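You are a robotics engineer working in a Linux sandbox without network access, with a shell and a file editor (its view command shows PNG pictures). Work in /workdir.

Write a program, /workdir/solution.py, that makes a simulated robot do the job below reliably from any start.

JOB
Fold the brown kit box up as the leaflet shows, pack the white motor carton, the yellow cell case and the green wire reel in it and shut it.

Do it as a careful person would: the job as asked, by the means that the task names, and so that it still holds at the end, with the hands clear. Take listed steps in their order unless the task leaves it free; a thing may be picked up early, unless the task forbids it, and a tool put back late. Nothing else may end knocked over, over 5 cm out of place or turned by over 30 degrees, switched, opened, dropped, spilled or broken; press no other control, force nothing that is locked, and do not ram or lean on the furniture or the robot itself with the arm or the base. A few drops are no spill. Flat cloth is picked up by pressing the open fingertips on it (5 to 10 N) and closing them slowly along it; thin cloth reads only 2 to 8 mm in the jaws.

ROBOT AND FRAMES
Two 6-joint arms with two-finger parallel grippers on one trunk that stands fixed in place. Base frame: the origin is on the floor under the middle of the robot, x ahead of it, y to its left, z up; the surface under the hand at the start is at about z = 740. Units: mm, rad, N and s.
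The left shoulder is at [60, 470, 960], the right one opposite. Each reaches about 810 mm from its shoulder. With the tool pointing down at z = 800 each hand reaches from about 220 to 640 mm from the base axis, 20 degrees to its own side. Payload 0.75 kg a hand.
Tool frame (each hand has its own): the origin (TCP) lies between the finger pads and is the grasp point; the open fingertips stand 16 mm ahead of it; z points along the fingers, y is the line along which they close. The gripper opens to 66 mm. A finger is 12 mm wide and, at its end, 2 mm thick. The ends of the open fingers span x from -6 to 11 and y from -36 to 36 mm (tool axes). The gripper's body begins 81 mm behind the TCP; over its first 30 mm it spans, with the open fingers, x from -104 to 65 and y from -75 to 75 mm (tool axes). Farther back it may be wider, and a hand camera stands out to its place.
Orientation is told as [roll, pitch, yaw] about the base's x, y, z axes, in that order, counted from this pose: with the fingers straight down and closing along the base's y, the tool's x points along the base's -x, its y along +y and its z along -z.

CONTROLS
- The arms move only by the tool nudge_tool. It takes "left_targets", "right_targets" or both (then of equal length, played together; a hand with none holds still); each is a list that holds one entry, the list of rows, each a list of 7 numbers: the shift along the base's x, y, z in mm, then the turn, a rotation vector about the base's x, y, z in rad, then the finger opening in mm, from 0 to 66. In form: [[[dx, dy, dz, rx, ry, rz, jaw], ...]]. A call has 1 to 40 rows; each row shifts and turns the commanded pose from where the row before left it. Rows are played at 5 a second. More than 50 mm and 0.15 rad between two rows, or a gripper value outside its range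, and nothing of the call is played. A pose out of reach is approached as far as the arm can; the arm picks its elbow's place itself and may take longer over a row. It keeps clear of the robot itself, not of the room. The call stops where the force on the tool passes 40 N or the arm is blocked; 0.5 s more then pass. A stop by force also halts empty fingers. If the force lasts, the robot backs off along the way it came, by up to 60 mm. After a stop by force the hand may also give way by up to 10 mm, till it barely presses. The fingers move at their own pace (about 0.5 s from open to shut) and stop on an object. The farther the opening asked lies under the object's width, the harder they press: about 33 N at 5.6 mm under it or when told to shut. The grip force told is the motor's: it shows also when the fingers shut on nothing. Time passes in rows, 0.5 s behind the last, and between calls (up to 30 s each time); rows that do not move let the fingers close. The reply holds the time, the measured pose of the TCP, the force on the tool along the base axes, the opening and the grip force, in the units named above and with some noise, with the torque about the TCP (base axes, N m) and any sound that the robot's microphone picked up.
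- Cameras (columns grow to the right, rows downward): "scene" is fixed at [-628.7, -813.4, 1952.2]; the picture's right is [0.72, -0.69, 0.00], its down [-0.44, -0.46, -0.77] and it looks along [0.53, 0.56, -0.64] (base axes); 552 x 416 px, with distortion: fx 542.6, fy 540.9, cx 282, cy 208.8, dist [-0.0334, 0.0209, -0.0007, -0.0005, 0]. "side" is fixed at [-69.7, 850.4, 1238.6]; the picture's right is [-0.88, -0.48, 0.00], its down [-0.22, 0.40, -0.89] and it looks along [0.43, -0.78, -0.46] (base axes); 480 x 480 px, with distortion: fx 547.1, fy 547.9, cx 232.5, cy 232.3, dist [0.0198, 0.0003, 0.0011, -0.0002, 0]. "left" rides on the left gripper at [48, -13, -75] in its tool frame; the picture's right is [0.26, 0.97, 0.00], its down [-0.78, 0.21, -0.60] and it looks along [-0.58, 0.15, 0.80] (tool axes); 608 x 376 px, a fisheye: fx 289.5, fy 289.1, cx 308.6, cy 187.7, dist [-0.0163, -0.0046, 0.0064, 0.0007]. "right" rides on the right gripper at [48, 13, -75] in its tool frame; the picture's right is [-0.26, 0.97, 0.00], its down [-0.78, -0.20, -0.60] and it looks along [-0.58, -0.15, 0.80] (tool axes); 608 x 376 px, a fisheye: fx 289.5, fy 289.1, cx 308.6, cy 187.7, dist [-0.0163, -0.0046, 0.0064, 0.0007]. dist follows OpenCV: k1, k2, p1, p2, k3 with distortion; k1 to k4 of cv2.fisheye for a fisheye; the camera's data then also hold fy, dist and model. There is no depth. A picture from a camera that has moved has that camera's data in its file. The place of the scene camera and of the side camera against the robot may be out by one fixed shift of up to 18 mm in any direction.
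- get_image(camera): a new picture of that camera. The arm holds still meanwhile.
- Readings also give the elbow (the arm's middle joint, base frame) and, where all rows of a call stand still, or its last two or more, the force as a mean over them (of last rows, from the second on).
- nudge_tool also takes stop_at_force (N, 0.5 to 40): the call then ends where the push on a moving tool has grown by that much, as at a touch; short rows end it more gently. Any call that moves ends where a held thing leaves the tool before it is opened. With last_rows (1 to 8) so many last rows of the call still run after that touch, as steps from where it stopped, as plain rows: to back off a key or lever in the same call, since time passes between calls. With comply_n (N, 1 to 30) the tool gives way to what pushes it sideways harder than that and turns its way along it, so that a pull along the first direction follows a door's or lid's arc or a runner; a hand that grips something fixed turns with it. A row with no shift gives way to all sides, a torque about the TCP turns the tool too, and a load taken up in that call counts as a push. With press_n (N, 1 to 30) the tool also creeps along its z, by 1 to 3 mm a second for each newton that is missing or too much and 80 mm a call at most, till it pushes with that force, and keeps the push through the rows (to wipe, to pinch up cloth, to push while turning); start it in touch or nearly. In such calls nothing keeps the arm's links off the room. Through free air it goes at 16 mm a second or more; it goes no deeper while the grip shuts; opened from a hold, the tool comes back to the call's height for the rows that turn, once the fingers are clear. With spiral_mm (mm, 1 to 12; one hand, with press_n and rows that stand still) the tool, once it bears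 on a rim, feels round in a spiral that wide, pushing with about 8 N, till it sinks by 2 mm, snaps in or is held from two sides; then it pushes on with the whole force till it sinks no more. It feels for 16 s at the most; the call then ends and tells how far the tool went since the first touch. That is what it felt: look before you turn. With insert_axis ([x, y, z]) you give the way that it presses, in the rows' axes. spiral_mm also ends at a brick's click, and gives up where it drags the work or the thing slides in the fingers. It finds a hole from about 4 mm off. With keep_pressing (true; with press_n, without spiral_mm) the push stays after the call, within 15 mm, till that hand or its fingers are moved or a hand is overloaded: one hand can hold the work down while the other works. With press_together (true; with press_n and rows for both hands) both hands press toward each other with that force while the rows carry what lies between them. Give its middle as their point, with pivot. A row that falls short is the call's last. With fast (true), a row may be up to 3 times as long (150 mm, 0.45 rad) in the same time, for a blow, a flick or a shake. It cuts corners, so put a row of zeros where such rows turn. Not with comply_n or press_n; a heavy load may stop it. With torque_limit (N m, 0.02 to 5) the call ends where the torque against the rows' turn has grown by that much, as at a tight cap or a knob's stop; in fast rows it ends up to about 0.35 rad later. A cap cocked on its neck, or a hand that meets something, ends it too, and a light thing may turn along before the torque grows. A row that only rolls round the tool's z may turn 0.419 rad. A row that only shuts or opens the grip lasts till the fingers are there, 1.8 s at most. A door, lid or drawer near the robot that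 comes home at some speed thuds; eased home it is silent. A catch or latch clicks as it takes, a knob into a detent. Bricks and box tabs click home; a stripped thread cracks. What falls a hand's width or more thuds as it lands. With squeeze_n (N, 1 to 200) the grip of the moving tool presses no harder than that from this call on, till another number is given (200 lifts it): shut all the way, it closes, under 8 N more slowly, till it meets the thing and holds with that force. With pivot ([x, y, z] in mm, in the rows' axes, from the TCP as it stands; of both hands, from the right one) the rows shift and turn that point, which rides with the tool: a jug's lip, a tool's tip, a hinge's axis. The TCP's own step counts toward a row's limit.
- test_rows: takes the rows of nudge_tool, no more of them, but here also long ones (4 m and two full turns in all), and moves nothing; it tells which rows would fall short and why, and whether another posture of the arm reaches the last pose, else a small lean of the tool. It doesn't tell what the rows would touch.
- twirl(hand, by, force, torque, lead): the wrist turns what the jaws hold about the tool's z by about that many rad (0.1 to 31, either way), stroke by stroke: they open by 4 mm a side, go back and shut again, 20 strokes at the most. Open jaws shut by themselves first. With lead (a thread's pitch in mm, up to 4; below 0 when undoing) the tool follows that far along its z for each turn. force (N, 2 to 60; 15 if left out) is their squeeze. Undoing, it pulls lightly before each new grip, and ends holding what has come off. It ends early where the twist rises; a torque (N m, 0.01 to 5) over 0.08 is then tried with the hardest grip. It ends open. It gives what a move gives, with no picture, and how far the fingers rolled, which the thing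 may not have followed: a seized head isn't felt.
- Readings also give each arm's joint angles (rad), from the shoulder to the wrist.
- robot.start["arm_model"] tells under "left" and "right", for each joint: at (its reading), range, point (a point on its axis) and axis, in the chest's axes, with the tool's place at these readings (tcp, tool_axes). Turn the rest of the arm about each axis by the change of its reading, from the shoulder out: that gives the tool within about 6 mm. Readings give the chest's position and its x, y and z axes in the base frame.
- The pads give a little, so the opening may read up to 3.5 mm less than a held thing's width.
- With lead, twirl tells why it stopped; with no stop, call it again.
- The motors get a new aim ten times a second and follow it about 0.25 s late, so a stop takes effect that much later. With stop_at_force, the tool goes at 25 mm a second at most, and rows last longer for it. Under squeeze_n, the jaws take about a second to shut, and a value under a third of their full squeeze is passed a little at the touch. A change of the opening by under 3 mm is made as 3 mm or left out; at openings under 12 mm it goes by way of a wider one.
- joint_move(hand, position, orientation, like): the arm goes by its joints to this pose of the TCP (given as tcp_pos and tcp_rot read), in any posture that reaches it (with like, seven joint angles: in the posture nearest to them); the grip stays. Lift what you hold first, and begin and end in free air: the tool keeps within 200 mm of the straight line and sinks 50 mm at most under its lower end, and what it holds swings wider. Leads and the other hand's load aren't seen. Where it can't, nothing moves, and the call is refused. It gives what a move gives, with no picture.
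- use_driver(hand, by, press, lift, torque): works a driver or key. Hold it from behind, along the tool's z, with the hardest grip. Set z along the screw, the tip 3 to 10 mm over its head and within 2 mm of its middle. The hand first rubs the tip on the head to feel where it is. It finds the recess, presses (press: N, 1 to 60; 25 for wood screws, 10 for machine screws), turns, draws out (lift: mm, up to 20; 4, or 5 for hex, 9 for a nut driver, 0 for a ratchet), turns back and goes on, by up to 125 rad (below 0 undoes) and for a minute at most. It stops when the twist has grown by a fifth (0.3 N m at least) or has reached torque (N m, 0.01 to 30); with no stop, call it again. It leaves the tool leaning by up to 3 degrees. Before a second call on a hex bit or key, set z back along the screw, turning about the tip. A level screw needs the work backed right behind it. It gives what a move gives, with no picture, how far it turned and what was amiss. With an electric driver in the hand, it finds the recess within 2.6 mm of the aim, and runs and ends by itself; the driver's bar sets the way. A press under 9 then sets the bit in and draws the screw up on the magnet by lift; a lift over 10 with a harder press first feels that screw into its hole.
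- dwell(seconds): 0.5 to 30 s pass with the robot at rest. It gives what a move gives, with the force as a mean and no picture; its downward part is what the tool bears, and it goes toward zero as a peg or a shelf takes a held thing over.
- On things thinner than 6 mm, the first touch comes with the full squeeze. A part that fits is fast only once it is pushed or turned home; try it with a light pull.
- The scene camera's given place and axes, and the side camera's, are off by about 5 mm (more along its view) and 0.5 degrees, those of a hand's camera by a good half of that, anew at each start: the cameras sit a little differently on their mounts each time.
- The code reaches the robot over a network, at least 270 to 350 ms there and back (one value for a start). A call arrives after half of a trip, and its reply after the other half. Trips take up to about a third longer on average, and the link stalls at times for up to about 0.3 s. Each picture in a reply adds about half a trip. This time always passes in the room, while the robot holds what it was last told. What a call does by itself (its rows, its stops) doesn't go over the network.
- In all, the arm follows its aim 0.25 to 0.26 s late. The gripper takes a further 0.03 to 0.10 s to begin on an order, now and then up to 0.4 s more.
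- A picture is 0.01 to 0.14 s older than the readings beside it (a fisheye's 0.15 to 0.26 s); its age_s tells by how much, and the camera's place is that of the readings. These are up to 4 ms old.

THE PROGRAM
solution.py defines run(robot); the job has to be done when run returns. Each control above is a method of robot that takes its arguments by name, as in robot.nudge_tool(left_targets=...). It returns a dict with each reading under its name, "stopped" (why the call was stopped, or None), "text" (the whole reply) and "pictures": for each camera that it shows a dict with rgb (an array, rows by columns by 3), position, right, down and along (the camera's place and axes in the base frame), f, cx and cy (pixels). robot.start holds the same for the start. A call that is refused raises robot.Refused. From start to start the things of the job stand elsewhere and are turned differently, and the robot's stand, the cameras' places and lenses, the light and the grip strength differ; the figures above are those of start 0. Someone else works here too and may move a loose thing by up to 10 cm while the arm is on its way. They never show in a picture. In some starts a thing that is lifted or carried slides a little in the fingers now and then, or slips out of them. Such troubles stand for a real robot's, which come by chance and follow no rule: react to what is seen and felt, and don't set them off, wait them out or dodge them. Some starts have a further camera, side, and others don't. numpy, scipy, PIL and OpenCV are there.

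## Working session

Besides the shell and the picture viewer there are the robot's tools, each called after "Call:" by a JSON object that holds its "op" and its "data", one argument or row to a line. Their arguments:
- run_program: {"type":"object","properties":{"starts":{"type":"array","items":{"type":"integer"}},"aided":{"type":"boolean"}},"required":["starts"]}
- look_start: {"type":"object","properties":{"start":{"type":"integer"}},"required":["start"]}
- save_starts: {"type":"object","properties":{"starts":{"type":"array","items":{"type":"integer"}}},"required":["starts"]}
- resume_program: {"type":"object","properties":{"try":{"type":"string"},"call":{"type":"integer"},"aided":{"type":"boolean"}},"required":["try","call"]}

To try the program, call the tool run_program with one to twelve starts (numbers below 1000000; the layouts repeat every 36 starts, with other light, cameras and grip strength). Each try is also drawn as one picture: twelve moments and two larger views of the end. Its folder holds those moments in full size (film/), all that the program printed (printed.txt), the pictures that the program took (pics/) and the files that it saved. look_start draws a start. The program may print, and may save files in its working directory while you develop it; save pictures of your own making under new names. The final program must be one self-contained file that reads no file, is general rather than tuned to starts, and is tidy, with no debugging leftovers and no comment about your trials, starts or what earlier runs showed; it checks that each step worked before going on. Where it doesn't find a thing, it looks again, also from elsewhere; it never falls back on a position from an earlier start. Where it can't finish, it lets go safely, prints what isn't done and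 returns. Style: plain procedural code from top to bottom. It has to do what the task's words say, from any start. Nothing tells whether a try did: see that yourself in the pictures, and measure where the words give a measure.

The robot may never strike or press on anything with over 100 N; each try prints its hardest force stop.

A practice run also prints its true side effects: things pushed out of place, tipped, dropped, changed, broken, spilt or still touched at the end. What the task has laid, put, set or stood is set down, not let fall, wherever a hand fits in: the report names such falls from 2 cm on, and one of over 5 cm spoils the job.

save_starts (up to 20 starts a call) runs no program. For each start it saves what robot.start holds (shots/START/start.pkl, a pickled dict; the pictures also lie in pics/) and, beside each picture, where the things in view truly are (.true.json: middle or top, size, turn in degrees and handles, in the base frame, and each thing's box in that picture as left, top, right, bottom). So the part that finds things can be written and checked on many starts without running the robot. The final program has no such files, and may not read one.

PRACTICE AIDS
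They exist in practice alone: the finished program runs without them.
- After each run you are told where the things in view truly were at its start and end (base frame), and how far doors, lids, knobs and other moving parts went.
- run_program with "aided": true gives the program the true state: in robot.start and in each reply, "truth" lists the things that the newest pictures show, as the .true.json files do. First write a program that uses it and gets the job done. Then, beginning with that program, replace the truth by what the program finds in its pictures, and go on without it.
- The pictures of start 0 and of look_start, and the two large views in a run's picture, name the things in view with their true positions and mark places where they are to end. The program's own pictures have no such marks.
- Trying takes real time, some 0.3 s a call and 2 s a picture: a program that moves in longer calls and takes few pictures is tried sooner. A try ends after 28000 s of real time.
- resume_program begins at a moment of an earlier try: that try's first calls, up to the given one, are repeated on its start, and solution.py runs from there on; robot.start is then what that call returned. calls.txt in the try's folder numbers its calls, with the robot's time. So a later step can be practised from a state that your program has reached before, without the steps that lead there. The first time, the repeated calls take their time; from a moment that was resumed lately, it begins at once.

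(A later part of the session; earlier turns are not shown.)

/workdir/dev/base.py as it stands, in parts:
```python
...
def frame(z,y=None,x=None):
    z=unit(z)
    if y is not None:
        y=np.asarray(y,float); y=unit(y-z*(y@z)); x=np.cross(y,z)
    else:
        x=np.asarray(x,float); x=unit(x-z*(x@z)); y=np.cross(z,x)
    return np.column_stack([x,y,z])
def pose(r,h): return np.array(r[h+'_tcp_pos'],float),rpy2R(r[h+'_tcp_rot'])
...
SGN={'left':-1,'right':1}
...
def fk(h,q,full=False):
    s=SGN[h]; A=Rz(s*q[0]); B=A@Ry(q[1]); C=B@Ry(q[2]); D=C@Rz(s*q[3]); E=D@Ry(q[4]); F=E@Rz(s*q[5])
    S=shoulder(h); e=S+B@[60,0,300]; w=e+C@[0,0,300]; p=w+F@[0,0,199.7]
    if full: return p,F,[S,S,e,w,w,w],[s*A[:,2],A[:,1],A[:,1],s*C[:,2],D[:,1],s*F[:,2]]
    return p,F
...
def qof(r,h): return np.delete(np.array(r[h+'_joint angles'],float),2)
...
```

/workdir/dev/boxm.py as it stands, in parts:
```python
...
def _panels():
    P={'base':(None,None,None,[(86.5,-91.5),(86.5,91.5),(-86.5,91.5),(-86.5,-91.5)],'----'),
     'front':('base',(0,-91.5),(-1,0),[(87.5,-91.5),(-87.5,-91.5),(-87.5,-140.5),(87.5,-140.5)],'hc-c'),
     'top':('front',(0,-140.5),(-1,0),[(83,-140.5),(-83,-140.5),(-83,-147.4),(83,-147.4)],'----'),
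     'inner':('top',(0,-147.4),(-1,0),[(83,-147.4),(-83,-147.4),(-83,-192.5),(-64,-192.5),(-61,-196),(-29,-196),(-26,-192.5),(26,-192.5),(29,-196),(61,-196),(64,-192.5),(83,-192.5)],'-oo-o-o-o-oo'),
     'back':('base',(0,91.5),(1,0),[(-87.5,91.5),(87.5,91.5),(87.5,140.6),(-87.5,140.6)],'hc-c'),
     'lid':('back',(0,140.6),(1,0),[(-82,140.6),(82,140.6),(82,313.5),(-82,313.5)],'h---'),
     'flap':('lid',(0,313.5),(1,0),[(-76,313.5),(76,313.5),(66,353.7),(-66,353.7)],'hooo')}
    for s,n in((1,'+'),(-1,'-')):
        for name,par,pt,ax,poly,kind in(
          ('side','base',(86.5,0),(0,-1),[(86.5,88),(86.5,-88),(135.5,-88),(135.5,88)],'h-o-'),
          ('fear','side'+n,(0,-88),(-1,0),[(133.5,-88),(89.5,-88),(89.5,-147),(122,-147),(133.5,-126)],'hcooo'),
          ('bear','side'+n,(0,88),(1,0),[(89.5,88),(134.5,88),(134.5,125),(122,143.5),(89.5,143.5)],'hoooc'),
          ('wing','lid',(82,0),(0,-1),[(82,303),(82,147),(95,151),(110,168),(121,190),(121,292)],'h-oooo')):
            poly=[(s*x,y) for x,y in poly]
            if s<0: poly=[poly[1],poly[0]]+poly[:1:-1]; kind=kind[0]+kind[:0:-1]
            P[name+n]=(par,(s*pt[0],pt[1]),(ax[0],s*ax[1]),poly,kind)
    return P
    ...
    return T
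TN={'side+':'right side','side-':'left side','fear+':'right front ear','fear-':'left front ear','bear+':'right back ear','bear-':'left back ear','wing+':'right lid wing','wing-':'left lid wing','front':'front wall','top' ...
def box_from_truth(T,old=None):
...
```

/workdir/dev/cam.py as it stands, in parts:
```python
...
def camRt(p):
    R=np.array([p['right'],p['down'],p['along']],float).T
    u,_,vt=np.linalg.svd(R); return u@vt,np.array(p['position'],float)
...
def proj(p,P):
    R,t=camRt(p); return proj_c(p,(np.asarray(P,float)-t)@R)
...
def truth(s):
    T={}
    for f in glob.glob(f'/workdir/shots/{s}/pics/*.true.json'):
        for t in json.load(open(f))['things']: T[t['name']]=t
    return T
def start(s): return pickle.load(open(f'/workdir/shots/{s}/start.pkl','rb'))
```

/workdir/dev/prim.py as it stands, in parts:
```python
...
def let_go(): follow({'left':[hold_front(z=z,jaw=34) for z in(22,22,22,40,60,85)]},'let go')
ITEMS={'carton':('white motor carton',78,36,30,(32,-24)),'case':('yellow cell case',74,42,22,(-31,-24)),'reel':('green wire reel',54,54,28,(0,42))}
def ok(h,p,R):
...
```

```bash
cd /workdir; cat > /tmp/a.py <<'E'
import sys; sys.path.insert(0,'/workdir/dev')
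from base import *; import cam
np.set_printoptions(precision=4,suppress=True,linewidth=160)
ims=[]
for s in (0,3,8,14,20,31):
    st=cam.start(s)
    for h in SGN:
        p,R=pose(st,h); P=st['pictures'][h]; Rc,t=cam.camRt(P)
        print(s,h,(R.T@(t-p)).round(2),Rot.from_matrix(R.T@Rc).as_rotvec(),P['f'],P['cx'],P['cy'],P['rgb'].shape,st[h+'_tcp_pos'],st[h+'_tcp_rot'],st[h+'_finger_gap'])
    ims.append(cv2.resize(st['pictures']['right']['rgb'][:,:,::-1],(540,334)))
print({k:v for k,v in P.items() if k!='rgb'})
cv2.imwrite('/workdir/m.png',np.vstack([np.hstack(ims[:3]),np.hstack(ims[3:])]))
Z=np.array([[cam.start(s)[h+'_tcp_pos'] for h in SGN] for s in range(36)]); print(Z.min(0),Z.max(0))
print(np.array([[cam.start(s)[h+'_tcp_rot'] for h in SGN] for s in range(36)]).std(0))
E
python /tmp/a.py
```

```text
0 left [ 48.66 -12.77 -75.5 ] [-0.5437 -0.417   1.2645] 289.5 308.6 187.7 (376, 608, 3) [338.1, 394.3, 1061.3] [0.003, 0.009, -0.002] 66.0
0 right [ 47.55  12.05 -74.94] [-0.4456 -0.582   1.7596] 289.5 308.6 187.7 (376, 608, 3) [286.1, 42.7, 943.9] [-0.014, 0.005, 0.002] 66.0
3 left [ 48.2  -12.62 -74.93] [-0.5452 -0.4171  1.2613] 289.5 308.6 187.7 (376, 608, 3) [342.1, 241.3, 1055.1] [0.005, 0.007, -0.002] 65.9
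3 right [ 48.42  12.47 -74.91] [-0.4491 -0.5813  1.7579] 289.5 308.6 187.7 (376, 608, 3) [287.2, -36.1, 1047.8] [-0.011, 0.009, 0.004] 65.9
8 left [ 48.13 -13.11 -75.44] [-0.5432 -0.4162  1.2635] 289.5 308.6 187.7 (376, 608, 3) [364.1, 206.4, 1045.7] [0.005, 0.009, -0.004] 66.0
8 right [ 47.97  13.33 -74.98] [-0.4463 -0.5804  1.7586] 289.5 308.6 187.7 (376, 608, 3) [334.9, -114.1, 1017.2] [-0.009, 0.005, 0.0] 66.0
14 left [ 47.85 -12.84 -75.19] [-0.5418 -0.4165  1.266 ] 289.5 308.6 187.7 (376, 608, 3) [324.4, 143.4, 1031.9] [0.01, 0.005, -0.002] 66.1
14 right [ 48.83  12.72 -75.08] [-0.4464 -0.5807  1.7609] 289.5 308.6 187.7 (376, 608, 3) [330.4, -127.1, 1029.8] [-0.009, 0.007, 0.0] 66.1
20 left [ 48.48 -12.9  -75.22] [-0.5434 -0.4192  1.2625] 289.5 308.6 187.7 (376, 608, 3) [360.7, 387.3, 995.0] [0.004, 0.009, 0.0] 66.1
20 right [ 47.97  13.29 -74.93] [-0.4481 -0.583   1.7583] 289.5 308.6 187.7 (376, 608, 3) [288.8, 0.4, 945.0] [-0.012, 0.007, 0.004] 66.1
31 left [ 48.63 -12.6  -75.11] [-0.5442 -0.4209  1.2638] 289.5 308.6 187.7 (376, 608, 3) [385.7, 365.5, 1072.0] [0.004, 0.007, 0.0] 65.9
31 right [ 47.63  12.54 -75.02] [-0.4479 -0.5831  1.7591] 289.5 308.6 187.7 (376, 608, 3) [288.2, 26.1, 944.6] [-0.012, 0.005, 0.003] 65.9
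{'position': array([ 240.9,   39.4, 1019.7]), 'right': array([ 0.2532,  0.9673, -0.0135]), 'down': array([ 0.7792, -0.1956,  0.5955]), 'along': array([ 0.5734, -0.1612, -0.8032]), 'f': 289.5, 'cx': 308.6, 'cy': 187.7, 'fy': 289.1, 'dist': array([-0.0163, -0.0046,  0.0064,  0.0007]), 'model': 'fisheye', 'age_s': 0.197}
[[ 316.1  132.4  972.7]
 [ 279.7 -135.4  943.9]] [[ 443.   449.1 1077.6]
 [ 353.9   42.7 1068.5]]
[[0.0029 0.0019 0.0012]
 [0.0017 0.0015 0.0014]]
```

View /workdir/m.png

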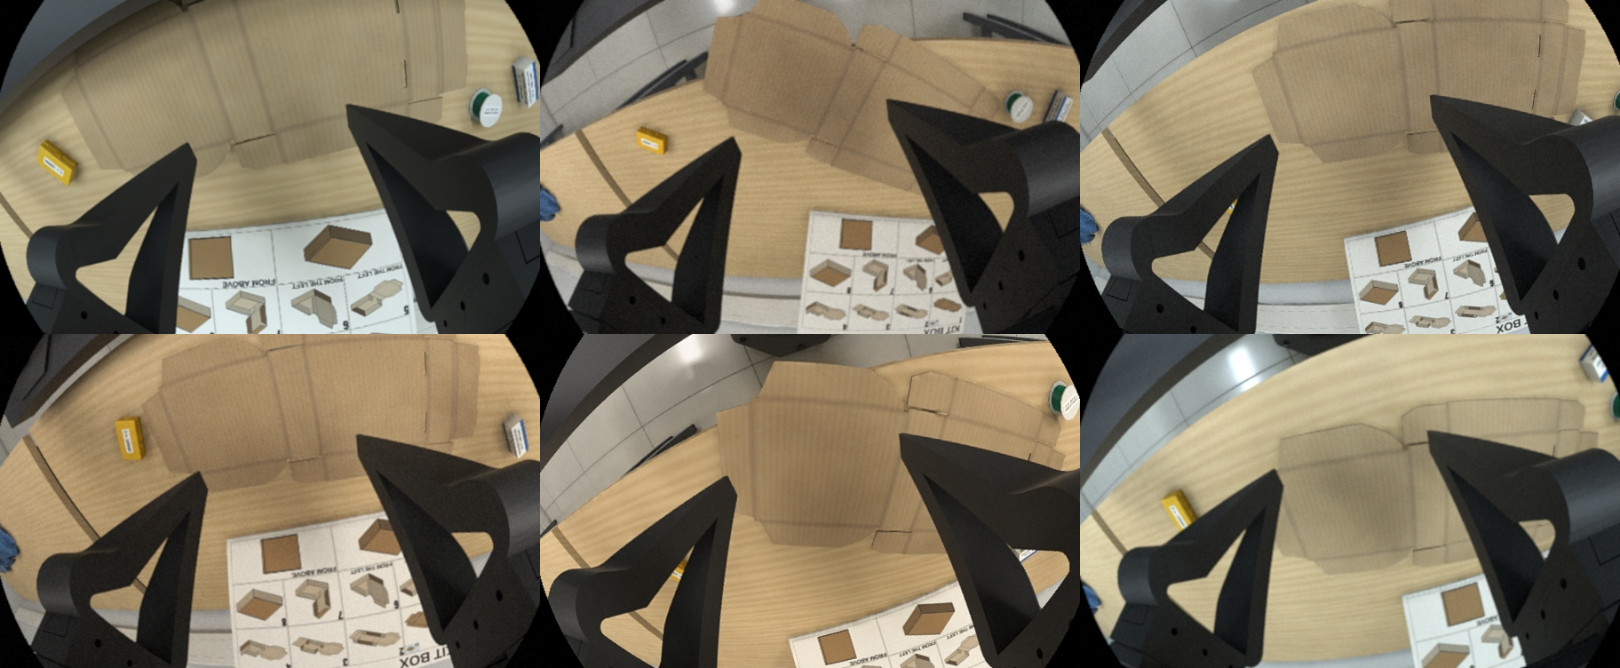

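```bash
cd /workdir; cat > /tmp/a.py <<'E'
import sys; sys.path.insert(0,'/workdir/dev')
from base import *; import cam
ims=[]
for s in range(36):
    st=cam.start(s)
    if 'side' in st['pictures'] and len(ims)<4: 
        im=cv2.resize(st['pictures']['side']['rgb'][:,:,::-1],(400,400)); cv2.putText(im,str(s),(2,14),0,.5,(0,255,255),1); ims.append(im)
top=np.hstack(ims); C=[]
for n in ('white motor carton','green wire reel','yellow cell case'):
    row=[]
    for s in range(36):
        st=cam.start(s); T=cam.truth(s)
        if n not in T: continue
        for h in SGN:
            p=st['pictures'][h]; u,v=cam.proj(p,np.array(T[n]['centre']))
            if 100<u<500 and 45<v<170 and len(row)<10 and np.linalg.norm(p['position']-T[n]['centre'])<440:
                c=p['rgb'][int(v)-45:int(v)+45,int(u)-45:int(u)+45,::-1]
                if (c.max(2)<60).mean()<.15: row.append(cv2.resize(c,(160,160),interpolation=cv2.INTER_CUBIC))
    row+=[np.zeros((160,160,3),np.uint8)]*(10-len(row)); C.append(np.hstack(row))
cv2.imwrite('/workdir/m.png',np.vstack([top]+C))
E
python /tmp/a.py
```

```text
(no output)
```

View /workdir/m.png

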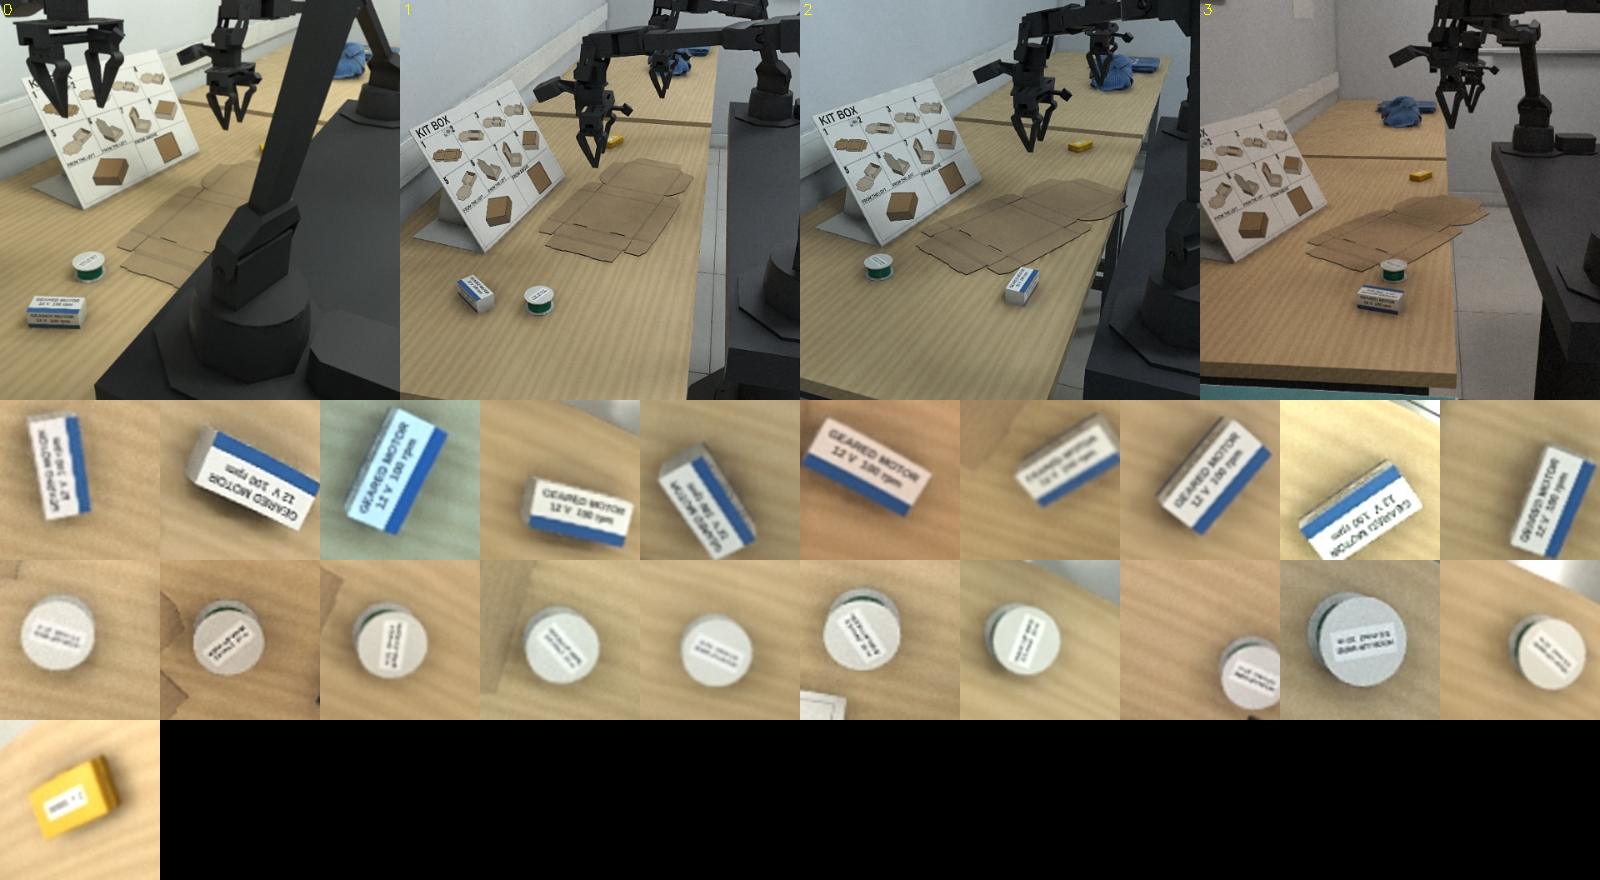

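```bash
cd /workdir; cat > /tmp/a.py <<'E'
import sys,glob; sys.path.insert(0,'/workdir/dev')
from base import *; import cam
np.set_printoptions(precision=4,suppress=True,linewidth=160)
for h in SGN:
    M=[];Rs=[]
    for s in range(36):
        st=cam.start(s); p,R=pose(st,h); Rc,t=cam.camRt(st['pictures'][h]); M.append(R.T@(t-p)); Rs.append(R.T@Rc)
    m=Rot.from_matrix(Rs).mean(); print(h,np.mean(M,0),np.std(M,0),'\n',m.as_matrix().T,m.as_euler('ZXZ',degrees=True),(Rot.from_matrix(Rs)*m.inv()).as_rotvec().std(0))
    print({(cam.start(s)['pictures'][h]['f'],cam.start(s)['pictures'][h]['cx']) for s in range(36)})
    M=[];Rs=[];Q=[]
    for f in glob.glob('/workdir/runs/*/rec.pkl'):
        try: rec=pickle.load(open(f,'rb'))
        except Exception: continue
        for x in rec:
            if isinstance(x,dict) and x.get('kind')=='pic' and x['cam']==h:
                p,R=pose(x['r'],h); Rc,t=cam.camRt(x['pic']); M.append(R.T@(t-p)); Rs.append(R.T@Rc); pq,Rq=fk(h,qof(x['r'],h)); Q.append(np.r_[Rq.T@(t-pq),(Rot.from_matrix(Rq.T@Rc)*m.inv()).as_rotvec()])
    print(len(M),np.median(M,0),np.std(M,0),(Rot.from_matrix(Rs)*m.inv()).as_rotvec().std(0),np.median(Q,0),np.std(Q,0))
E
python /tmp/a.py; du -sh runs; df -h /workdir | tail -1
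```

```text
left [ 48.2554 -12.8386 -75.2347] [0.3104 0.2201 0.2369] 
 [[ 0.2562  0.9666 -0.0001]
 [-0.7758  0.2056 -0.5966]
 [-0.5766  0.153   0.8026]] [-104.8568   36.6246 -179.9886] [0.0012 0.0011 0.001 ]
{(289.5, 308.6)}
32 [ 48.0332 -12.5729 -75.2099] [0.2106 0.2933 0.1382] [0.0013 0.0011 0.0008] [ 48.1728 -12.6789 -75.3509   0.0015  -0.0006   0.0011] [0.2706 0.3118 0.3075 0.0013 0.0013 0.0011]
right [ 48.1698  12.8524 -74.9477] [0.4817 0.5049 0.122 ] 
 [[-0.2562  0.9666 -0.0001]
 [-0.7759 -0.2057 -0.5964]
 [-0.5765 -0.1527  0.8027]] [ -75.1626   36.6138 -179.9934] [0.0013 0.0011 0.0009]
{(289.5, 308.6)}
98 [ 48.0129  13.324  -74.8621] [0.2963 0.2706 0.1402] [0.0009 0.0008 0.0007] [ 48.2347  13.4895 -75.1287  -0.0005  -0.0012   0.003 ] [0.3831 0.3721 0.2496 0.0008 0.001  0.0011]
976M	runs
/dev/vda        252G  2.6G   79G   4% /
```

```bash
mkdir -p /workdir/src; cd /workdir/src; cat > p1_head.py <<'E'
"""Fold the kit box, pack the motor carton, the cell case and the wire reel in it, and shut it.

Lengths are in mm, forces in N and the box's angles in degrees. The box frame has its origin under the middle of the
box's bottom, +Y toward the lid and z up from the table. The hand cameras do all the looking.
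"""
import cv2
import numpy as np
from scipy.optimize import least_squares
from scipy.spatial.transform import Rotation

TABLE = 740.0
SIDE = {'left': 1, 'right': -1}
OTHER = {'left': 'right', 'right': 'left'}
TIP = np.array([3.0, 0.0, 16.0])                        # midway between the fingertips, in the tool frame
JOINT_LOW = np.array([-3.04, -1.80, 0.05, -3.04, -1.82, -3.04])
JOINT_HIGH = np.array([3.02, 1.19, 3.07, 3.02, 2.16, 3.02])
DEAD_BAND = np.array([3, 23, 9, 1.5, 5, 3.5]) / 1000    # rad by which friction lets a joint trail its command
SAG = np.array([0, 3.1, 1.0, 10, 6, 5]) / 1000          # rad for each N m of the arm's weight
STIFFNESS = np.array([130, 200, 600, 36, 100, 25.0])    # N m for each rad

LINK = {}       # the robot, its last reply, and whether left and right are swapped for a box that lies end for end
ARM = {}        # for each hand: its commanded pose, its aim and its calibration
BOX = {}        # the box's place (x, y, yaw) and the angle of each crease
ITEM = {}       # for each item on the table: x, y, yaw


class Trouble(Exception):
    """A step did not work."""


# ---------------------------------------------------------------- geometry and kinematics

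def turn(axis, degrees):
    c, s = np.cos(np.radians(degrees)), np.sin(np.radians(degrees))
    return np.array({'x': [[1, 0, 0], [0, c, -s], [0, s, c]], 'y': [[c, 0, s], [0, 1, 0], [-s, 0, c]],
                     'z': [[c, -s, 0], [s, c, 0], [0, 0, 1]]}[axis])


def rotation(vector):
    return cv2.Rodrigues(np.asarray(vector, float))[0]


def rotvec(matrix):
    return Rotation.from_matrix(matrix).as_rotvec()


def unit(v):
    return np.asarray(v, float) / (np.linalg.norm(v, axis=-1, keepdims=True) + 1e-9)


def heading(degrees):
    return np.array([np.cos(np.radians(degrees)), np.sin(np.radians(degrees))])


def wrapped(degrees):
    return (degrees + 180) % 360 - 180


def lean(toward, tilt, roll=0):
    """Fingers down, tilted toward a heading. At roll 0 they close across it and the camera looks along it."""
    return turn('z', toward) @ turn('y', 180 - tilt) @ turn('z', roll)


def between(keys, steps):
    """Rows that lead through the given keys, so many steps from each to the next."""
    keys = np.array(keys, float)
    times = np.linspace(0, len(keys) - 1, (len(keys) - 1) * steps + 1)[1:]
    return np.array([np.interp(times, np.arange(len(keys)), column) for column in keys.T]).T


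def shoulder(hand):
    return np.array([60.0, 470.0 * SIDE[hand], 960.0])


def chain(hand, q):
    """The TCP, the tool's axes, and a point and an axis for each joint."""
    s, d = -SIDE[hand], np.degrees(q)
    base = turn('z', s * d[0])
    upper = base @ turn('y', d[1])
    fore = upper @ turn('y', d[2])
    twist = fore @ turn('z', s * d[3])
    tool = twist @ turn('y', d[4]) @ turn('z', s * d[5])
    elbow = shoulder(hand) + upper @ [60, 0, 300]
    wrist = elbow + fore @ [0, 0, 300]
    points = np.array([shoulder(hand), shoulder(hand), elbow, wrist, wrist, wrist])
    axes = np.array([s * base[:, 2], base[:, 1], base[:, 1], s * fore[:, 2], twist[:, 1], s * tool[:, 2]])
    return wrist + 199.7 * tool[:, 2], tool, points, axes


def forward(hand, q):
    return chain(hand, q)[:2]


def inverse(hand, tcp, axes, like=None):
    """Joint angles for a pose of the TCP, or None out of reach."""
    s, upper, bend = -SIDE[hand], np.hypot(60, 300), np.arctan2(60, 300)
    wrist = tcp - 199.7 * axes[:, 2] - shoulder(hand)
    far = np.linalg.norm(wrist)
    at_shoulder = (far ** 2 + upper ** 2 - 300 ** 2) / (2 * far * upper)
    at_elbow = (far ** 2 - upper ** 2 - 300 ** 2) / (2 * upper * 300)
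    if max(abs(at_shoulder), abs(at_elbow)) > 1:
        return None
    q1 = np.arctan2(wrist[1], wrist[0])
    q2 = np.arctan2(np.hypot(*wrist[:2]), wrist[2]) - np.arccos(at_shoulder) - bend
    q3 = np.arccos(at_elbow) + bend
    m = (turn('z', np.degrees(q1)) @ turn('y', np.degrees(q2 + q3))).T @ axes
    q = np.array([s * q1, q2, q3, s * np.arctan2(m[1, 2], m[0, 2]), np.arccos(np.clip(m[2, 2], -1, 1)),
                  s * np.arctan2(m[2, 1], -m[2, 0])])
    flipped = np.r_[q[:3], q[3] - np.copysign(np.pi, q[3]), -q[4], q[5] - np.copysign(np.pi, q[5])]
    return flipped if like is not None and np.abs(flipped - like).sum() < np.abs(q - like).sum() else q


def joint_torques(hand, q, force, at):
    """Torques that a force at a point of the tool takes."""
    tcp, tool, points, axes = chain(hand, q)
    return (np.cross(tcp + tool @ at - points, force) * axes).sum(1) / 1000


def droop(hand, q):
    """How far the arm's own weight turns each joint."""
    _, tool, points, axes = chain(hand, q)
    links = (((points[1] + points[2]) / 2, 0.8, 2), ((points[2] + points[3]) / 2, 0.9, 3),
             (points[3] + 110 * tool[:, 2] - 12 * tool[:, 0], 1.1, 6))
    return SAG * sum((np.cross(middle - points, [0, 0, -9.81 * mass]) * axes).sum(1) * (np.arange(6) < bearers)
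                     for middle, mass, bearers in links) / 1000


def comfortable(hand, tip, axes):
    """Whether the arm takes this pose well clear of its limits and of a straight wrist."""
    q = inverse(hand, tip - axes @ TIP, axes)
    return q is not None and q[1] < 1.15 and q[2] > 0.42 and abs(q[3]) < 1.7 and 0.3 < q[4] < 2.05 and abs(q[5]) < 2.9


def eased(hand, tip, axes):
    """The pose, leant away from the shoulder as far as the reach needs."""
    across = np.cross(unit((tip - shoulder(hand)) * [1, 1, 0]), [0, 0, 1])
    for tilt in np.radians(np.arange(45)):
        leant = rotation(across * tilt) @ axes
        q = inverse(hand, tip - leant @ TIP, leant)
        if q is not None and q[1] < 1.13 and q[2] > 0.45:
            break
    return tip, leant

E
cat > p3_see.py <<'E'

# ---------------------------------------------------------------- the box as a model of hinged panels

def cut_blank():
    """For each panel: parent, hinge point, hinge axis, outline, and its edges (o free, h hinge, c cut, - unused)."""
    panels = {
        'base': (None, None, None, [(86.5, -91.5), (86.5, 91.5), (-86.5, 91.5), (-86.5, -91.5)], '----'),
        'front': ('base', (0, -91.5), (-1, 0), [(87.5, -91.5), (-87.5, -91.5), (-87.5, -140.5), (87.5, -140.5)],
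                  'hc-c'),
        'top': ('front', (0, -140.5), (-1, 0), [(83, -140.5), (-83, -140.5), (-83, -147.4), (83, -147.4)], '----'),
        'inner': ('top', (0, -147.4), (-1, 0),
                  [(83, -147.4), (-83, -147.4), (-83, -192.5), (-64, -192.5), (-61, -196), (-29, -196), (-26, -192.5),
                   (26, -192.5), (29, -196), (61, -196), (64, -192.5), (83, -192.5)], '-oo-o-o-o-oo'),
        'back': ('base', (0, 91.5), (1, 0), [(-87.5, 91.5), (87.5, 91.5), (87.5, 140.6), (-87.5, 140.6)], 'hc-c'),
        'lid': ('back', (0, 140.6), (1, 0), [(-82, 140.6), (82, 140.6), (82, 313.5), (-82, 313.5)], 'h---'),
        'flap': ('lid', (0, 313.5), (1, 0), [(-76, 313.5), (76, 313.5), (66, 353.7), (-66, 353.7)], 'hooo')}
    for s, end in ((1, '+'), (-1, '-')):
        for name, parent, point, axis, outline, edges in (
                ('side', 'base', (86.5, 0), (0, -1), [(86.5, 88), (86.5, -88), (135.5, -88), (135.5, 88)], 'h-o-'),
                ('front ear', 'side' + end, (0, -88), (-1, 0),
                 [(133.5, -88), (89.5, -88), (89.5, -147), (122, -147), (133.5, -126)], 'hcooo'),
                ('back ear', 'side' + end, (0, 88), (1, 0),
                 [(89.5, 88), (134.5, 88), (134.5, 125), (122, 143.5), (89.5, 143.5)], 'hoooc'),
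                ('wing', 'lid', (82, 0), (0, -1),
                 [(82, 303), (82, 147), (95, 151), (110, 168), (121, 190), (121, 292)], 'h-oooo')):
            outline = [(s * x, y) for x, y in outline]
            if s < 0:
                outline, edges = outline[1::-1] + outline[:1:-1], edges[0] + edges[:0:-1]
            panels[name + end] = (parent, (s * point[0], point[1]), (axis[0], s * axis[1]), outline, edges)
    return panels


def edge_marks():
    """Points along the blank's edges: their panel, flat place, outward normal and kind of edge."""
    lines = [('top', (80, -144), (-80, -144), 'h'), ('base', (26, -84.6), (64, -84.6), 'c'),
             ('base', (-64, -84.6), (-26, -84.6), 'c')]
    for name, (_, _, _, outline, edges) in PANELS.items():
        lines += [(name, a, b, kind) for a, b, kind in zip(outline, outline[1:] + outline[:1], edges) if kind != '-']
    marks = []
    for name, a, b, kind in lines:
        along = np.subtract(b, a)
        count = max(1, int(np.linalg.norm(along) / 8))
        marks += [(list(PANELS).index(name), np.r_[a + along * (i + 0.5) / count, 0],
                   unit([along[1], -along[0], 0]), kind) for i in range(count)]
    return [np.array(column) for column in zip(*marks)]


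def panel_map():
    """The flat blank at 1 mm a cell, about cell (400, 400): each cell holds its panel's number, or 255."""
    cells = np.full((800, 800), 255, np.uint8)
    for number, panel in enumerate(PANELS.values()):
        cv2.fillPoly(cells, [np.int32(np.round(panel[3])) + 400], number)
    return cells


PANELS = cut_blank()
MARK_PANEL, MARK_AT, MARK_OUT, MARK_KIND = edge_marks()
PANEL_MAP = panel_map()


def placed(box):
    """For each panel the rotation and the shift that take its flat middle plane to the base frame."""
    tilted = turn('x', box.get('roll', 0)) @ turn('y', box.get('pitch', 0))
    frames = {'base': (tilted @ turn('z', box['yaw']), np.array([box['x'], box['y'], TABLE + 1.5 + box.get('z', 0)]))}
    for name, (parent, point, axis, _, _) in list(PANELS.items())[1:]:
        axes, origin = frames[parent]
        fold, point = rotation(np.r_[axis, 0] * np.radians(box.get(name, 0))), np.r_[point, 0]
        frames[name] = axes @ fold, origin + axes @ (point - fold @ point)
    return [np.array(column) for column in zip(*frames.values())]


def world(point):
    return turn('z', BOX['yaw']) @ np.asarray(point, float) + [BOX['x'], BOX['y'], TABLE]


def turned(axes):
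    return turn('z', BOX['yaw']) @ axes


def local(point, box=BOX):
    return (point - np.array([box['x'], box['y'], TABLE])) @ turn('z', box['yaw'])


# ---------------------------------------------------------------- pictures

def nominal_mount(hand):
    """The camera's place and axes in the tool frame; in the mirrored world its axes are mirrored too."""
    real = SIDE[hand] * LINK['mirror']
    flip = np.diag([1, LINK['mirror'], 1])
    return flip @ [48.2, -12.85 * real, -75.1], flip @ turn('z', 90 - 14.85 * real) @ turn('x', -36.62)


def camera_pose(hand, q, calibration):
    """Where the camera truly is: the calibration holds six joint offsets and the mount's shift and turn."""
    tcp, tool = forward(hand, q + calibration[:6])
    place, axes = nominal_mount(hand)
    return tcp + tool @ (place + calibration[6:9]), tool @ rotation(calibration[9:]) @ axes


def project(view, points):
    ray = (points - view['eye']) @ view['axes']
    radius = np.hypot(ray[..., 0], ray[..., 1]) + 1e-9
    angle = np.minimum(np.arctan2(radius, ray[..., 2]), 1.5)
    scale = angle * np.polyval(np.r_[view['dist'][::-1], 1], angle ** 2) / radius
    return ray[..., :2] * scale[..., None] * view['focal'] + view['centre']


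def sample(image, pixels):
    """The image at these pixels; zero outside it."""
    grid = np.float32(pixels).reshape(len(pixels), -1, 2)
    return cv2.remap(image, grid, None, cv2.INTER_LINEAR).reshape(pixels.shape[:-1] + image.shape[2:])


def table_points(xs, ys, z=TABLE):
    return np.stack(np.meshgrid(xs, ys, [z], indexing='ij'), -1)[:, :, 0]


def make_view(hand, picture):
    """A picture with its camera's pose, its colours against the table's, and its edge filters."""
    flip = np.diag([1, LINK['mirror'], 1])
    place, axes = nominal_mount(hand)
    tool = flip @ np.array([picture['right'], picture['down'], picture['along']]).T @ axes.T
    q = inverse(hand, flip @ picture['position'] - tool @ place, tool, ARM[hand]['q'])
    view = {'hand': hand, 'q': q, 'dist': np.array(picture['dist']), 'focal': (picture['f'], picture['fy']),
            'centre': (picture['cx'], picture['cy'])}
    view['eye'], view['axes'] = camera_pose(hand, q, ARM[hand]['calibration'])

    logs = np.log(np.float32(picture['rgb']) + 4)
    red, green, blue = cv2.split(cv2.GaussianBlur(logs, (0, 0), 0.9))
    colours = np.dstack([(red + green + blue) / 3, red - blue, red + blue - 2 * green])
    seen = sample(colours, project(view, table_points(np.arange(300, 560, 8), np.arange(-460, 500, 8)))).reshape(-1, 3)
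    seen = seen[seen[:, 0] > max(np.percentile(seen[:, 0], 98) - 0.7, 1)]
    view['light'], view['warmth'], view['hue'] = cv2.split(np.float32(colours - np.median(seen, 0)))

    brightest = ARM[hand]['brightest'] = np.maximum(ARM[hand]['brightest'], view['light'] + view['warmth'])
    view['clear'] = cv2.erode(np.float32(brightest > -0.9), np.ones((9, 9)), borderValue=0)
    brown = np.float32((np.abs(view['warmth']) < 0.3) & (view['light'] > -1.1))
    view['brown'] = cv2.erode(cv2.morphologyEx(brown, cv2.MORPH_CLOSE, np.ones((7, 7))), np.ones((9, 9))) * view['clear']

    def derivative(image, blur, dx, dy):
        return cv2.Sobel(cv2.GaussianBlur(image, (0, 0), blur), -1, dx, dy, ksize=3) / (8 if dx + dy == 1 else 4)

    light = logs.mean(2)
    view['slopes'] = np.dstack([derivative(image, blur, *order) for image, blur in ((light, 0.8), (view['hue'], 1.3))
                                for order in ((1, 0), (0, 1))])
    view['bends'] = np.dstack([derivative(light, 1.2, *order) for order in ((2, 0), (1, 1), (0, 2))])
    return view


# ---------------------------------------------------------------- finding the box in pictures

def visible_marks(view, box):
    """The edge marks that no panel hides: their numbers, their places on their panels, and whether they lie flat."""
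    axes, origins = placed(box)
    own = axes[MARK_PANEL]
    points = np.einsum('nij,nj->ni', own, MARK_AT) + origins[MARK_PANEL]
    to_eye = np.einsum('nji,nj->ni', own, view['eye'] - points)
    flat = (np.einsum('nj,j->n', own[:, :, 2], axes[0, :, 2]) > 0.995) & (points[:, 2] < origins[0, 2] + 25)
    fold = np.array([box.get(name, 0) for name in PANELS])[MARK_PANEL]
    face = np.sign(to_eye[:, 2])
    outline = (MARK_KIND == 'o') | (MARK_KIND == 'c') & ~flat
    spots = MARK_AT.copy()
    spots[:, 2] = face * np.where(outline & ((to_eye * MARK_OUT).sum(1) > 0), -1.0, 1.5)
    inside = (MARK_KIND == 'h') & (face > 0)
    spots -= MARK_OUT * (inside * 1.5 * np.tan(np.radians(np.clip(fold, 0, 110)) / 2))[:, None]
    spots += MARK_OUT * ((MARK_KIND == 'c') & flat & (MARK_PANEL > 0))[:, None]
    points = np.einsum('nij,nj->ni', own, spots) + origins[MARK_PANEL]
    eyes = np.einsum('pji,pj->pi', axes, view['eye'] - origins)[:, None]
    ends = np.einsum('pji,pnj->pni', axes, points - origins[:, None])
    share = eyes[..., 2:] / (eyes[..., 2:] - ends[..., 2:] + 1e-9)
    cells = np.clip(eyes + share * (ends - eyes) + 400.5, 0, 799).astype(int)
    numbers = np.arange(len(PANELS))[:, None]
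    hidden = (PANEL_MAP[cells[..., 1], cells[..., 0]] == numbers) & (numbers != MARK_PANEL)
    hidden &= (share[..., 0] > 0) & (share[..., 0] < 1)
    keep = np.flatnonzero(~hidden.any(0))
    return keep, spots[keep], flat[keep], np.abs(fold[keep]) > 12


def mark_pixels(view, frames, keep, spots):
    axes, origins = frames
    return project(view, np.einsum('nij,nj->ni', axes[MARK_PANEL[keep]], spots) + origins[MARK_PANEL[keep]])


def edge_search(view, box, reach):
    """How much the picture looks like each mark's edge, at steps of up to reach pixels across that edge."""
    keep, spots, flat, folded = visible_marks(view, box)
    frames, out, kind = placed(box), MARK_OUT[keep], MARK_KIND[keep][:, None]
    pixels = mark_pixels(view, frames, keep, spots)
    along = mark_pixels(view, frames, keep, spots + np.cross([0, 0, 1], out)) - pixels
    across = unit(along[:, ::-1] * [1, -1])
    across *= np.where(((mark_pixels(view, frames, keep, spots + out) - pixels) * across).sum(1) < 0, -1, 1)[:, None]
    steps = np.arange(-reach, reach + 0.1, 0.5 if reach < 10 else 1.0)
    line = pixels[:, None] + steps[:, None] * across[:, None]
    patch = line[:, :, None] + np.linspace(-4, 4, 5)[:, None] * along[:, None, None]
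    slopes, bends = sample(view['slopes'], patch).mean(2), sample(view['bends'], patch).mean(2)
    nx, ny = across[:, :1], across[:, 1:]
    step = (slopes[..., 0] * nx + slopes[..., 1] * ny) / 0.04
    hue = -(slopes[..., 2] * nx + slopes[..., 3] * ny) / 0.011
    groove = (bends[..., 0] * nx * nx + 2 * bends[..., 1] * nx * ny + bends[..., 2] * ny * ny) / 0.01
    lying = np.where(kind == 'o', 0.5 * np.minimum(np.abs(step), 1.6) + 0.7 * np.clip(hue, -1, 1)
                     + 0.2 * np.clip(step, -1, 1), np.clip(groove / np.where(kind == 'h', 1, 2.5), -1, 1.3))
    raised = np.minimum(np.abs(step), 1.1) + 0.3 * np.clip(hue, 0, 1)
    plain = flat[:, None] | (kind == 'h') & ~folded[:, None]
    valid = np.where(plain, sample(view['brown'], line), sample(view['clear'], line)) > 0.9
    use = (valid.mean(1) > 0.5) & (np.linalg.norm(along, axis=1) > 0.25)
    return {'keep': keep[use], 'spots': spots[use], 'pixels': pixels[use], 'across': across[use], 'steps': steps,
            'match': (np.where(plain, lying, raised) * valid)[use]}


def fit_box(views, box, spread, reaches=(12, 6, 3)):
    """Draws the model's edges onto the pictures'. spread tells which of the box's numbers may change, and how far.

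    Returns the box, the information matrix of those numbers, and how many marks found their edge of how many in view.
    """
    names, prior = list(spread), np.array(list(spread.values()), float) ** -2
    first = np.array([box.get(name, 0.0) for name in names])
    values = first.copy()

    def with_values(numbers):
        return {**box, **dict(zip(names, numbers))}

    for reach in reaches:
        searches = [edge_search(view, with_values(values), reach) for view in views]
        match, steps = np.concatenate([s['match'] for s in searches]), searches[0]['steps']

        def shifts(numbers):
            frames = placed(with_values(numbers))
            return np.concatenate([((mark_pixels(view, frames, s['keep'], s['spots']) - s['pixels']) * s['across']).sum(1)
                                   for view, s in zip(views, searches)])

        slope = np.array([shifts(values + 0.1 * e) / 0.1 for e in np.eye(len(names))]).T
        liking = np.exp(4 * np.minimum(match, 1.1) + 1.5 * match) * (match > 0.15)
        move = np.zeros(len(names))
        for width in np.repeat([0.55 * reach, 0.4 * reach, 0.3 * reach], 3):
            miss = steps - (slope @ move)[:, None]
            weights = liking * np.exp(-0.5 * (miss / width) ** 2)
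            total = weights.sum(1) + 1e-9
            sure = total / (total + 12 * width / (steps[1] - steps[0]))
            mean = (weights * miss).sum(1) / total
            variance = (weights * miss ** 2).sum(1) / total - mean ** 2
            trust = sure / (0.15 * variance + 0.25 + (0.25 * width) ** 2)
            information = slope.T @ (trust[:, None] * slope)
            move += np.linalg.solve(information + np.diag(prior),
                                    slope.T @ (trust * mean) - prior * (values + move - first))
        values = values + move
    return with_values(values), information, sure.sum(), len(sure)


def blank_guesses(views):
    """Places where a patch of the blank's outline is a shade less yellow than the table: one for each way round."""
    xs, ys = np.arange(-160, 1000, 5), np.arange(-700, 760, 5)
    grid = table_points(xs, ys)
    hue, weight = 0, 1e-3
    for view in views:
        pixels = project(view, grid)
        share = sample(view['brown'], pixels) * (400 / np.linalg.norm(grid - view['eye'], axis=-1)) ** 4
        hue, weight = hue + share * sample(view['hue'], pixels), weight + share
    hue, known = cv2.GaussianBlur(np.float32(hue / weight), (0, 0), 1), np.float32(weight > 0.05)
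    middle = np.percentile(hue[known > 0], [15, 90]).mean()
    card = np.clip((hue - middle) / 0.03, -1, 1) * known
    around = table_points(np.arange(-400, 401, 5), np.arange(-400, 401, 5), 0)
    best = {}
    for yaw in range(0, 360, 3):
        shape = sample(np.float32(PANEL_MAP < 255), (around @ turn('z', yaw))[..., :2] + 400)
        scores = cv2.matchTemplate(np.float32(card), shape - cv2.GaussianBlur(shape, (0, 0), 9), cv2.TM_CCORR)
        _, score, _, (column, row) = cv2.minMaxLoc(scores)
        best[yaw] = score, {'x': xs[row] + 400.0, 'y': ys[column] + 400.0, 'yaw': float(yaw)}
    first = max(best, key=lambda yaw: best[yaw][0])
    second = max((yaw for yaw in best if abs(wrapped(yaw - first)) > 160), key=lambda yaw: best[yaw][0])
    return best[first][1], best[second][1]


def blank_in_view(view, box):
    """The flat blank's full pose as one camera sees it, which takes in that camera's own error."""
    spread = {'x': 30, 'y': 30, 'z': 12, 'roll': 3, 'pitch': 3, 'yaw': 5}
    starts = [{**box, 'x': box['x'] + dx, 'y': box['y'] + dy} for dx, dy in ((0, 0), (14, 0), (-14, 0), (0, 14), (0, -14))]
    return max((fit_box([view], start, spread, (22, 12, 6, 3)) for start in starts), key=lambda fit: fit[2])

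E
cat > /workdir/dev/off.py <<'E'
"""offline helpers: loads the parts of the final program as module F"""
import sys,types,glob,pickle,os,time; sys.path.insert(0,'/workdir/dev')
import numpy as np, cv2, cam
np.set_printoptions(precision=2,suppress=True,linewidth=170)
def source(): return ''.join(open(f).read() for f in sorted(glob.glob('/workdir/src/p*.py')))
def load():
    open('/workdir/final.py','w').write(source()); F=types.ModuleType('final'); exec(compile(source(),'/workdir/final.py','exec'),F.__dict__); return F
def overlay(F,view,rgb,box,k=2):
    im=cv2.resize(rgb[:,:,::-1],None,fx=k,fy=k,interpolation=cv2.INTER_CUBIC); s=F.edge_search(view,box,1.5)
    for p,m in zip(s['pixels'],s['match'].max(1)): cv2.circle(im,tuple(np.int32(((p+.5)*k-.5)*8)),10,(0,255,0) if m>.6 else (0,0,255),-1,cv2.LINE_AA,3)
    return im[::-1,::-1].copy()
def sheet(ims,c,path='/workdir/m.png'):
    ims=list(ims)+[0*ims[0]]*(-len(ims)%c); cv2.imwrite(path,np.vstack([np.hstack(ims[i:i+c]) for i in range(0,len(ims),c)]))
E
cat > /tmp/a.py <<'E'
import sys; sys.path.insert(0,'/workdir/dev')
from off import *; F=load(); F.LINK['mirror']=1
print(F.nominal_mount('left')[1].T)
for s in range(36):
    st=cam.start(s); T=cam.truth(s)['brown kit box']; V=[]
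    for h in F.SIDE:
        F.ARM[h]=dict(q=np.delete(st[h+'_joint angles'],2),calibration=np.zeros(12),brightest=-9); V.append(F.make_view(h,st['pictures'][h]))
    t=time.time(); g=F.blank_guesses(V); t1=time.time(); out=[]
    for b in g:
        fs=[F.blank_in_view(v,b) for v in V]; out.append(f"{b['x']-T['centre'][0]:5.0f}{b['y']-T['centre'][1]:5.0f}{F.wrapped(b['yaw']-T['yaw']):5.0f} "+' '.join(f'{f[2]:3.0f}/{f[3]:3}' for f in fs))
    print(s,' | '.join(out),round(t1-t,1),round(time.time()-t1,1))
E
python /tmp/a.py
```

```text
[[ 0.26  0.97  0.  ]
 [-0.78  0.21 -0.6 ]
 [-0.58  0.15  0.8 ]]
0    16  -48    3 143/155 229/243 |    21 -208 -180  98/133 166/255 0.4 0.9
1   -11    3    0 147/158 297/311 |   -46 -147 -177  96/134 242/324 0.4 0.9
2    -4    2    2 251/264 277/308 |   -74 -133  179 158/222 217/320 0.3 0.9
3   -15   15   -4 245/254 265/286 |  -110 -110  173 160/237 215/316 0.4 0.9
4     0    0   -2 261/272 266/283 |   -20 -155  178 175/238 216/315 0.4 1.0
5    13   -4    3 249/263 314/336 |    -2  151 -174 183/268 183/303 0.4 0.8
6    15  -16   -3 174/191 205/224 |   -70 -146  177 102/143 136/218 0.4 0.8
7    13   12   -2 224/235 265/276 |   -77 -118  178 144/189 182/289 0.4 0.8
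8   -16  -22    0 238/249 294/316 |   -31 -177 -180 154/218 236/322 0.3 0.8
9   101  115   69  80/199  62/163 |   236  130 -117  47/167  58/146 0.4 0.9
10   -11   -8   -1 274/287 325/342 |   -81 -153  179 162/243 256/366 0.4 1.0
11   -21   -5    4 131/209 316/335 |   -16 -150  178 148/199 242/346 0.5 0.9
12     6   -4    3 181/186 319/329 |     6 -154 -177 122/219 248/362 0.4 0.8
13    -9    9   -4 296/324 298/317 |   -44 -141  173 167/289 221/333 0.4 0.9
14     7   -7    1 275/288 311/337 |   -13 -167  178 176/271 240/340 0.4 0.9
15    13   -3    2 149/159 261/275 |   -62 -133  176  92/128 184/280 0.4 0.9
16    28  -11    4 284/309 290/310 |    38 -146 -179 201/303 215/338 0.4 0.9
17    16    3   -2 165/171 231/240 |   -49 -142  175 102/140 178/245 0.3 0.8
18    13    6   -3 282/303 218/225 |   -87 -114  177 170/255 148/224 0.4 0.9
19    18 -157 -180 105/140 239/328 |    -2    3    0 170/174 290/313 0.4 0.9
20     5  -15    6 216/228 262/287 |   -55 -160 -174 132/194 185/294 0.4 0.9
21    -6   -4   -1 139/149 324/341 |    -1 -144  173 104/222 253/360 0.4 0.9
22    11    5    2 209/222 289/310 |    21 -150 -175 137/229 217/329 0.4 0.9
23    19    1    3 113/211 293/309 |   -31 -144 -174  79/179 219/314 0.3 0.8
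24     4  -36    3 143/197 267/281 |    54 -181 -180 137/182 216/301 0.4 0.9
25    -9    1   -2 190/201 226/239 |   -79 -134  175 120/165 174/246 0.4 0.9
26    -4    5   -1 219/231 316/343 |   -44 -140  179 141/191 232/361 0.4 0.9
27    -3    0    1 208/218 298/324 |   -53 -145 -176 151/207 229/330 0.4 0.9
28     8   22    0 221/229 319/331 |    23 -128 -180 150/218 240/346 0.4 0.9
29   -12   11   -2 200/212 252/268 |   -42 -139  175 143/205 196/280 0.4 0.9
30    60  161  138  98/236  63/275 |    30   -4  -42 108/253  84/312 0.4 0.9
31    -3    3   10 240/253 269/285 |    -8 -152 -170 156/215 188/288 0.4 1.0
32    24 -149  177 103/157 225/326 |    -6    1    0 173/184 285/305 0.4 0.8
33    -7  -18    3 206/217 249/258 |  -102 -143  177 133/201 178/267 0.4 0.9
34    77  212   27  93/281  61/203 |    52   42 -162 125/254 108/212 0.4 0.8
35    17  -18   -1 210/222 283/304 |   -48  122 -178 161/235 172/293 0.4 0.9
```

```bash
cd /workdir; cat > /tmp/a.py <<'E'
import sys; sys.path.insert(0,'/workdir/dev')
from off import *; F=load(); F.LINK['mirror']=1
ims=[]
for s in (9,30,34):
    st=cam.start(s)
    for h in F.SIDE:
        F.ARM[h]=dict(q=np.delete(st[h+'_joint angles'],2),calibration=np.zeros(12),brightest=-9); v=F.make_view(h,st['pictures'][h])
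        g=lambda a,k:cv2.cvtColor(np.uint8(np.clip(128+a*k,0,255)*(.3+.7*v['brown'])),8)
        ims+=[cv2.resize(i,(400,248)) for i in (st['pictures'][h]['rgb'][:,:,::-1],g(v['hue'],1000))]
sheet(ims,4)
E
python /tmp/a.py
```

```text
(no output)
```

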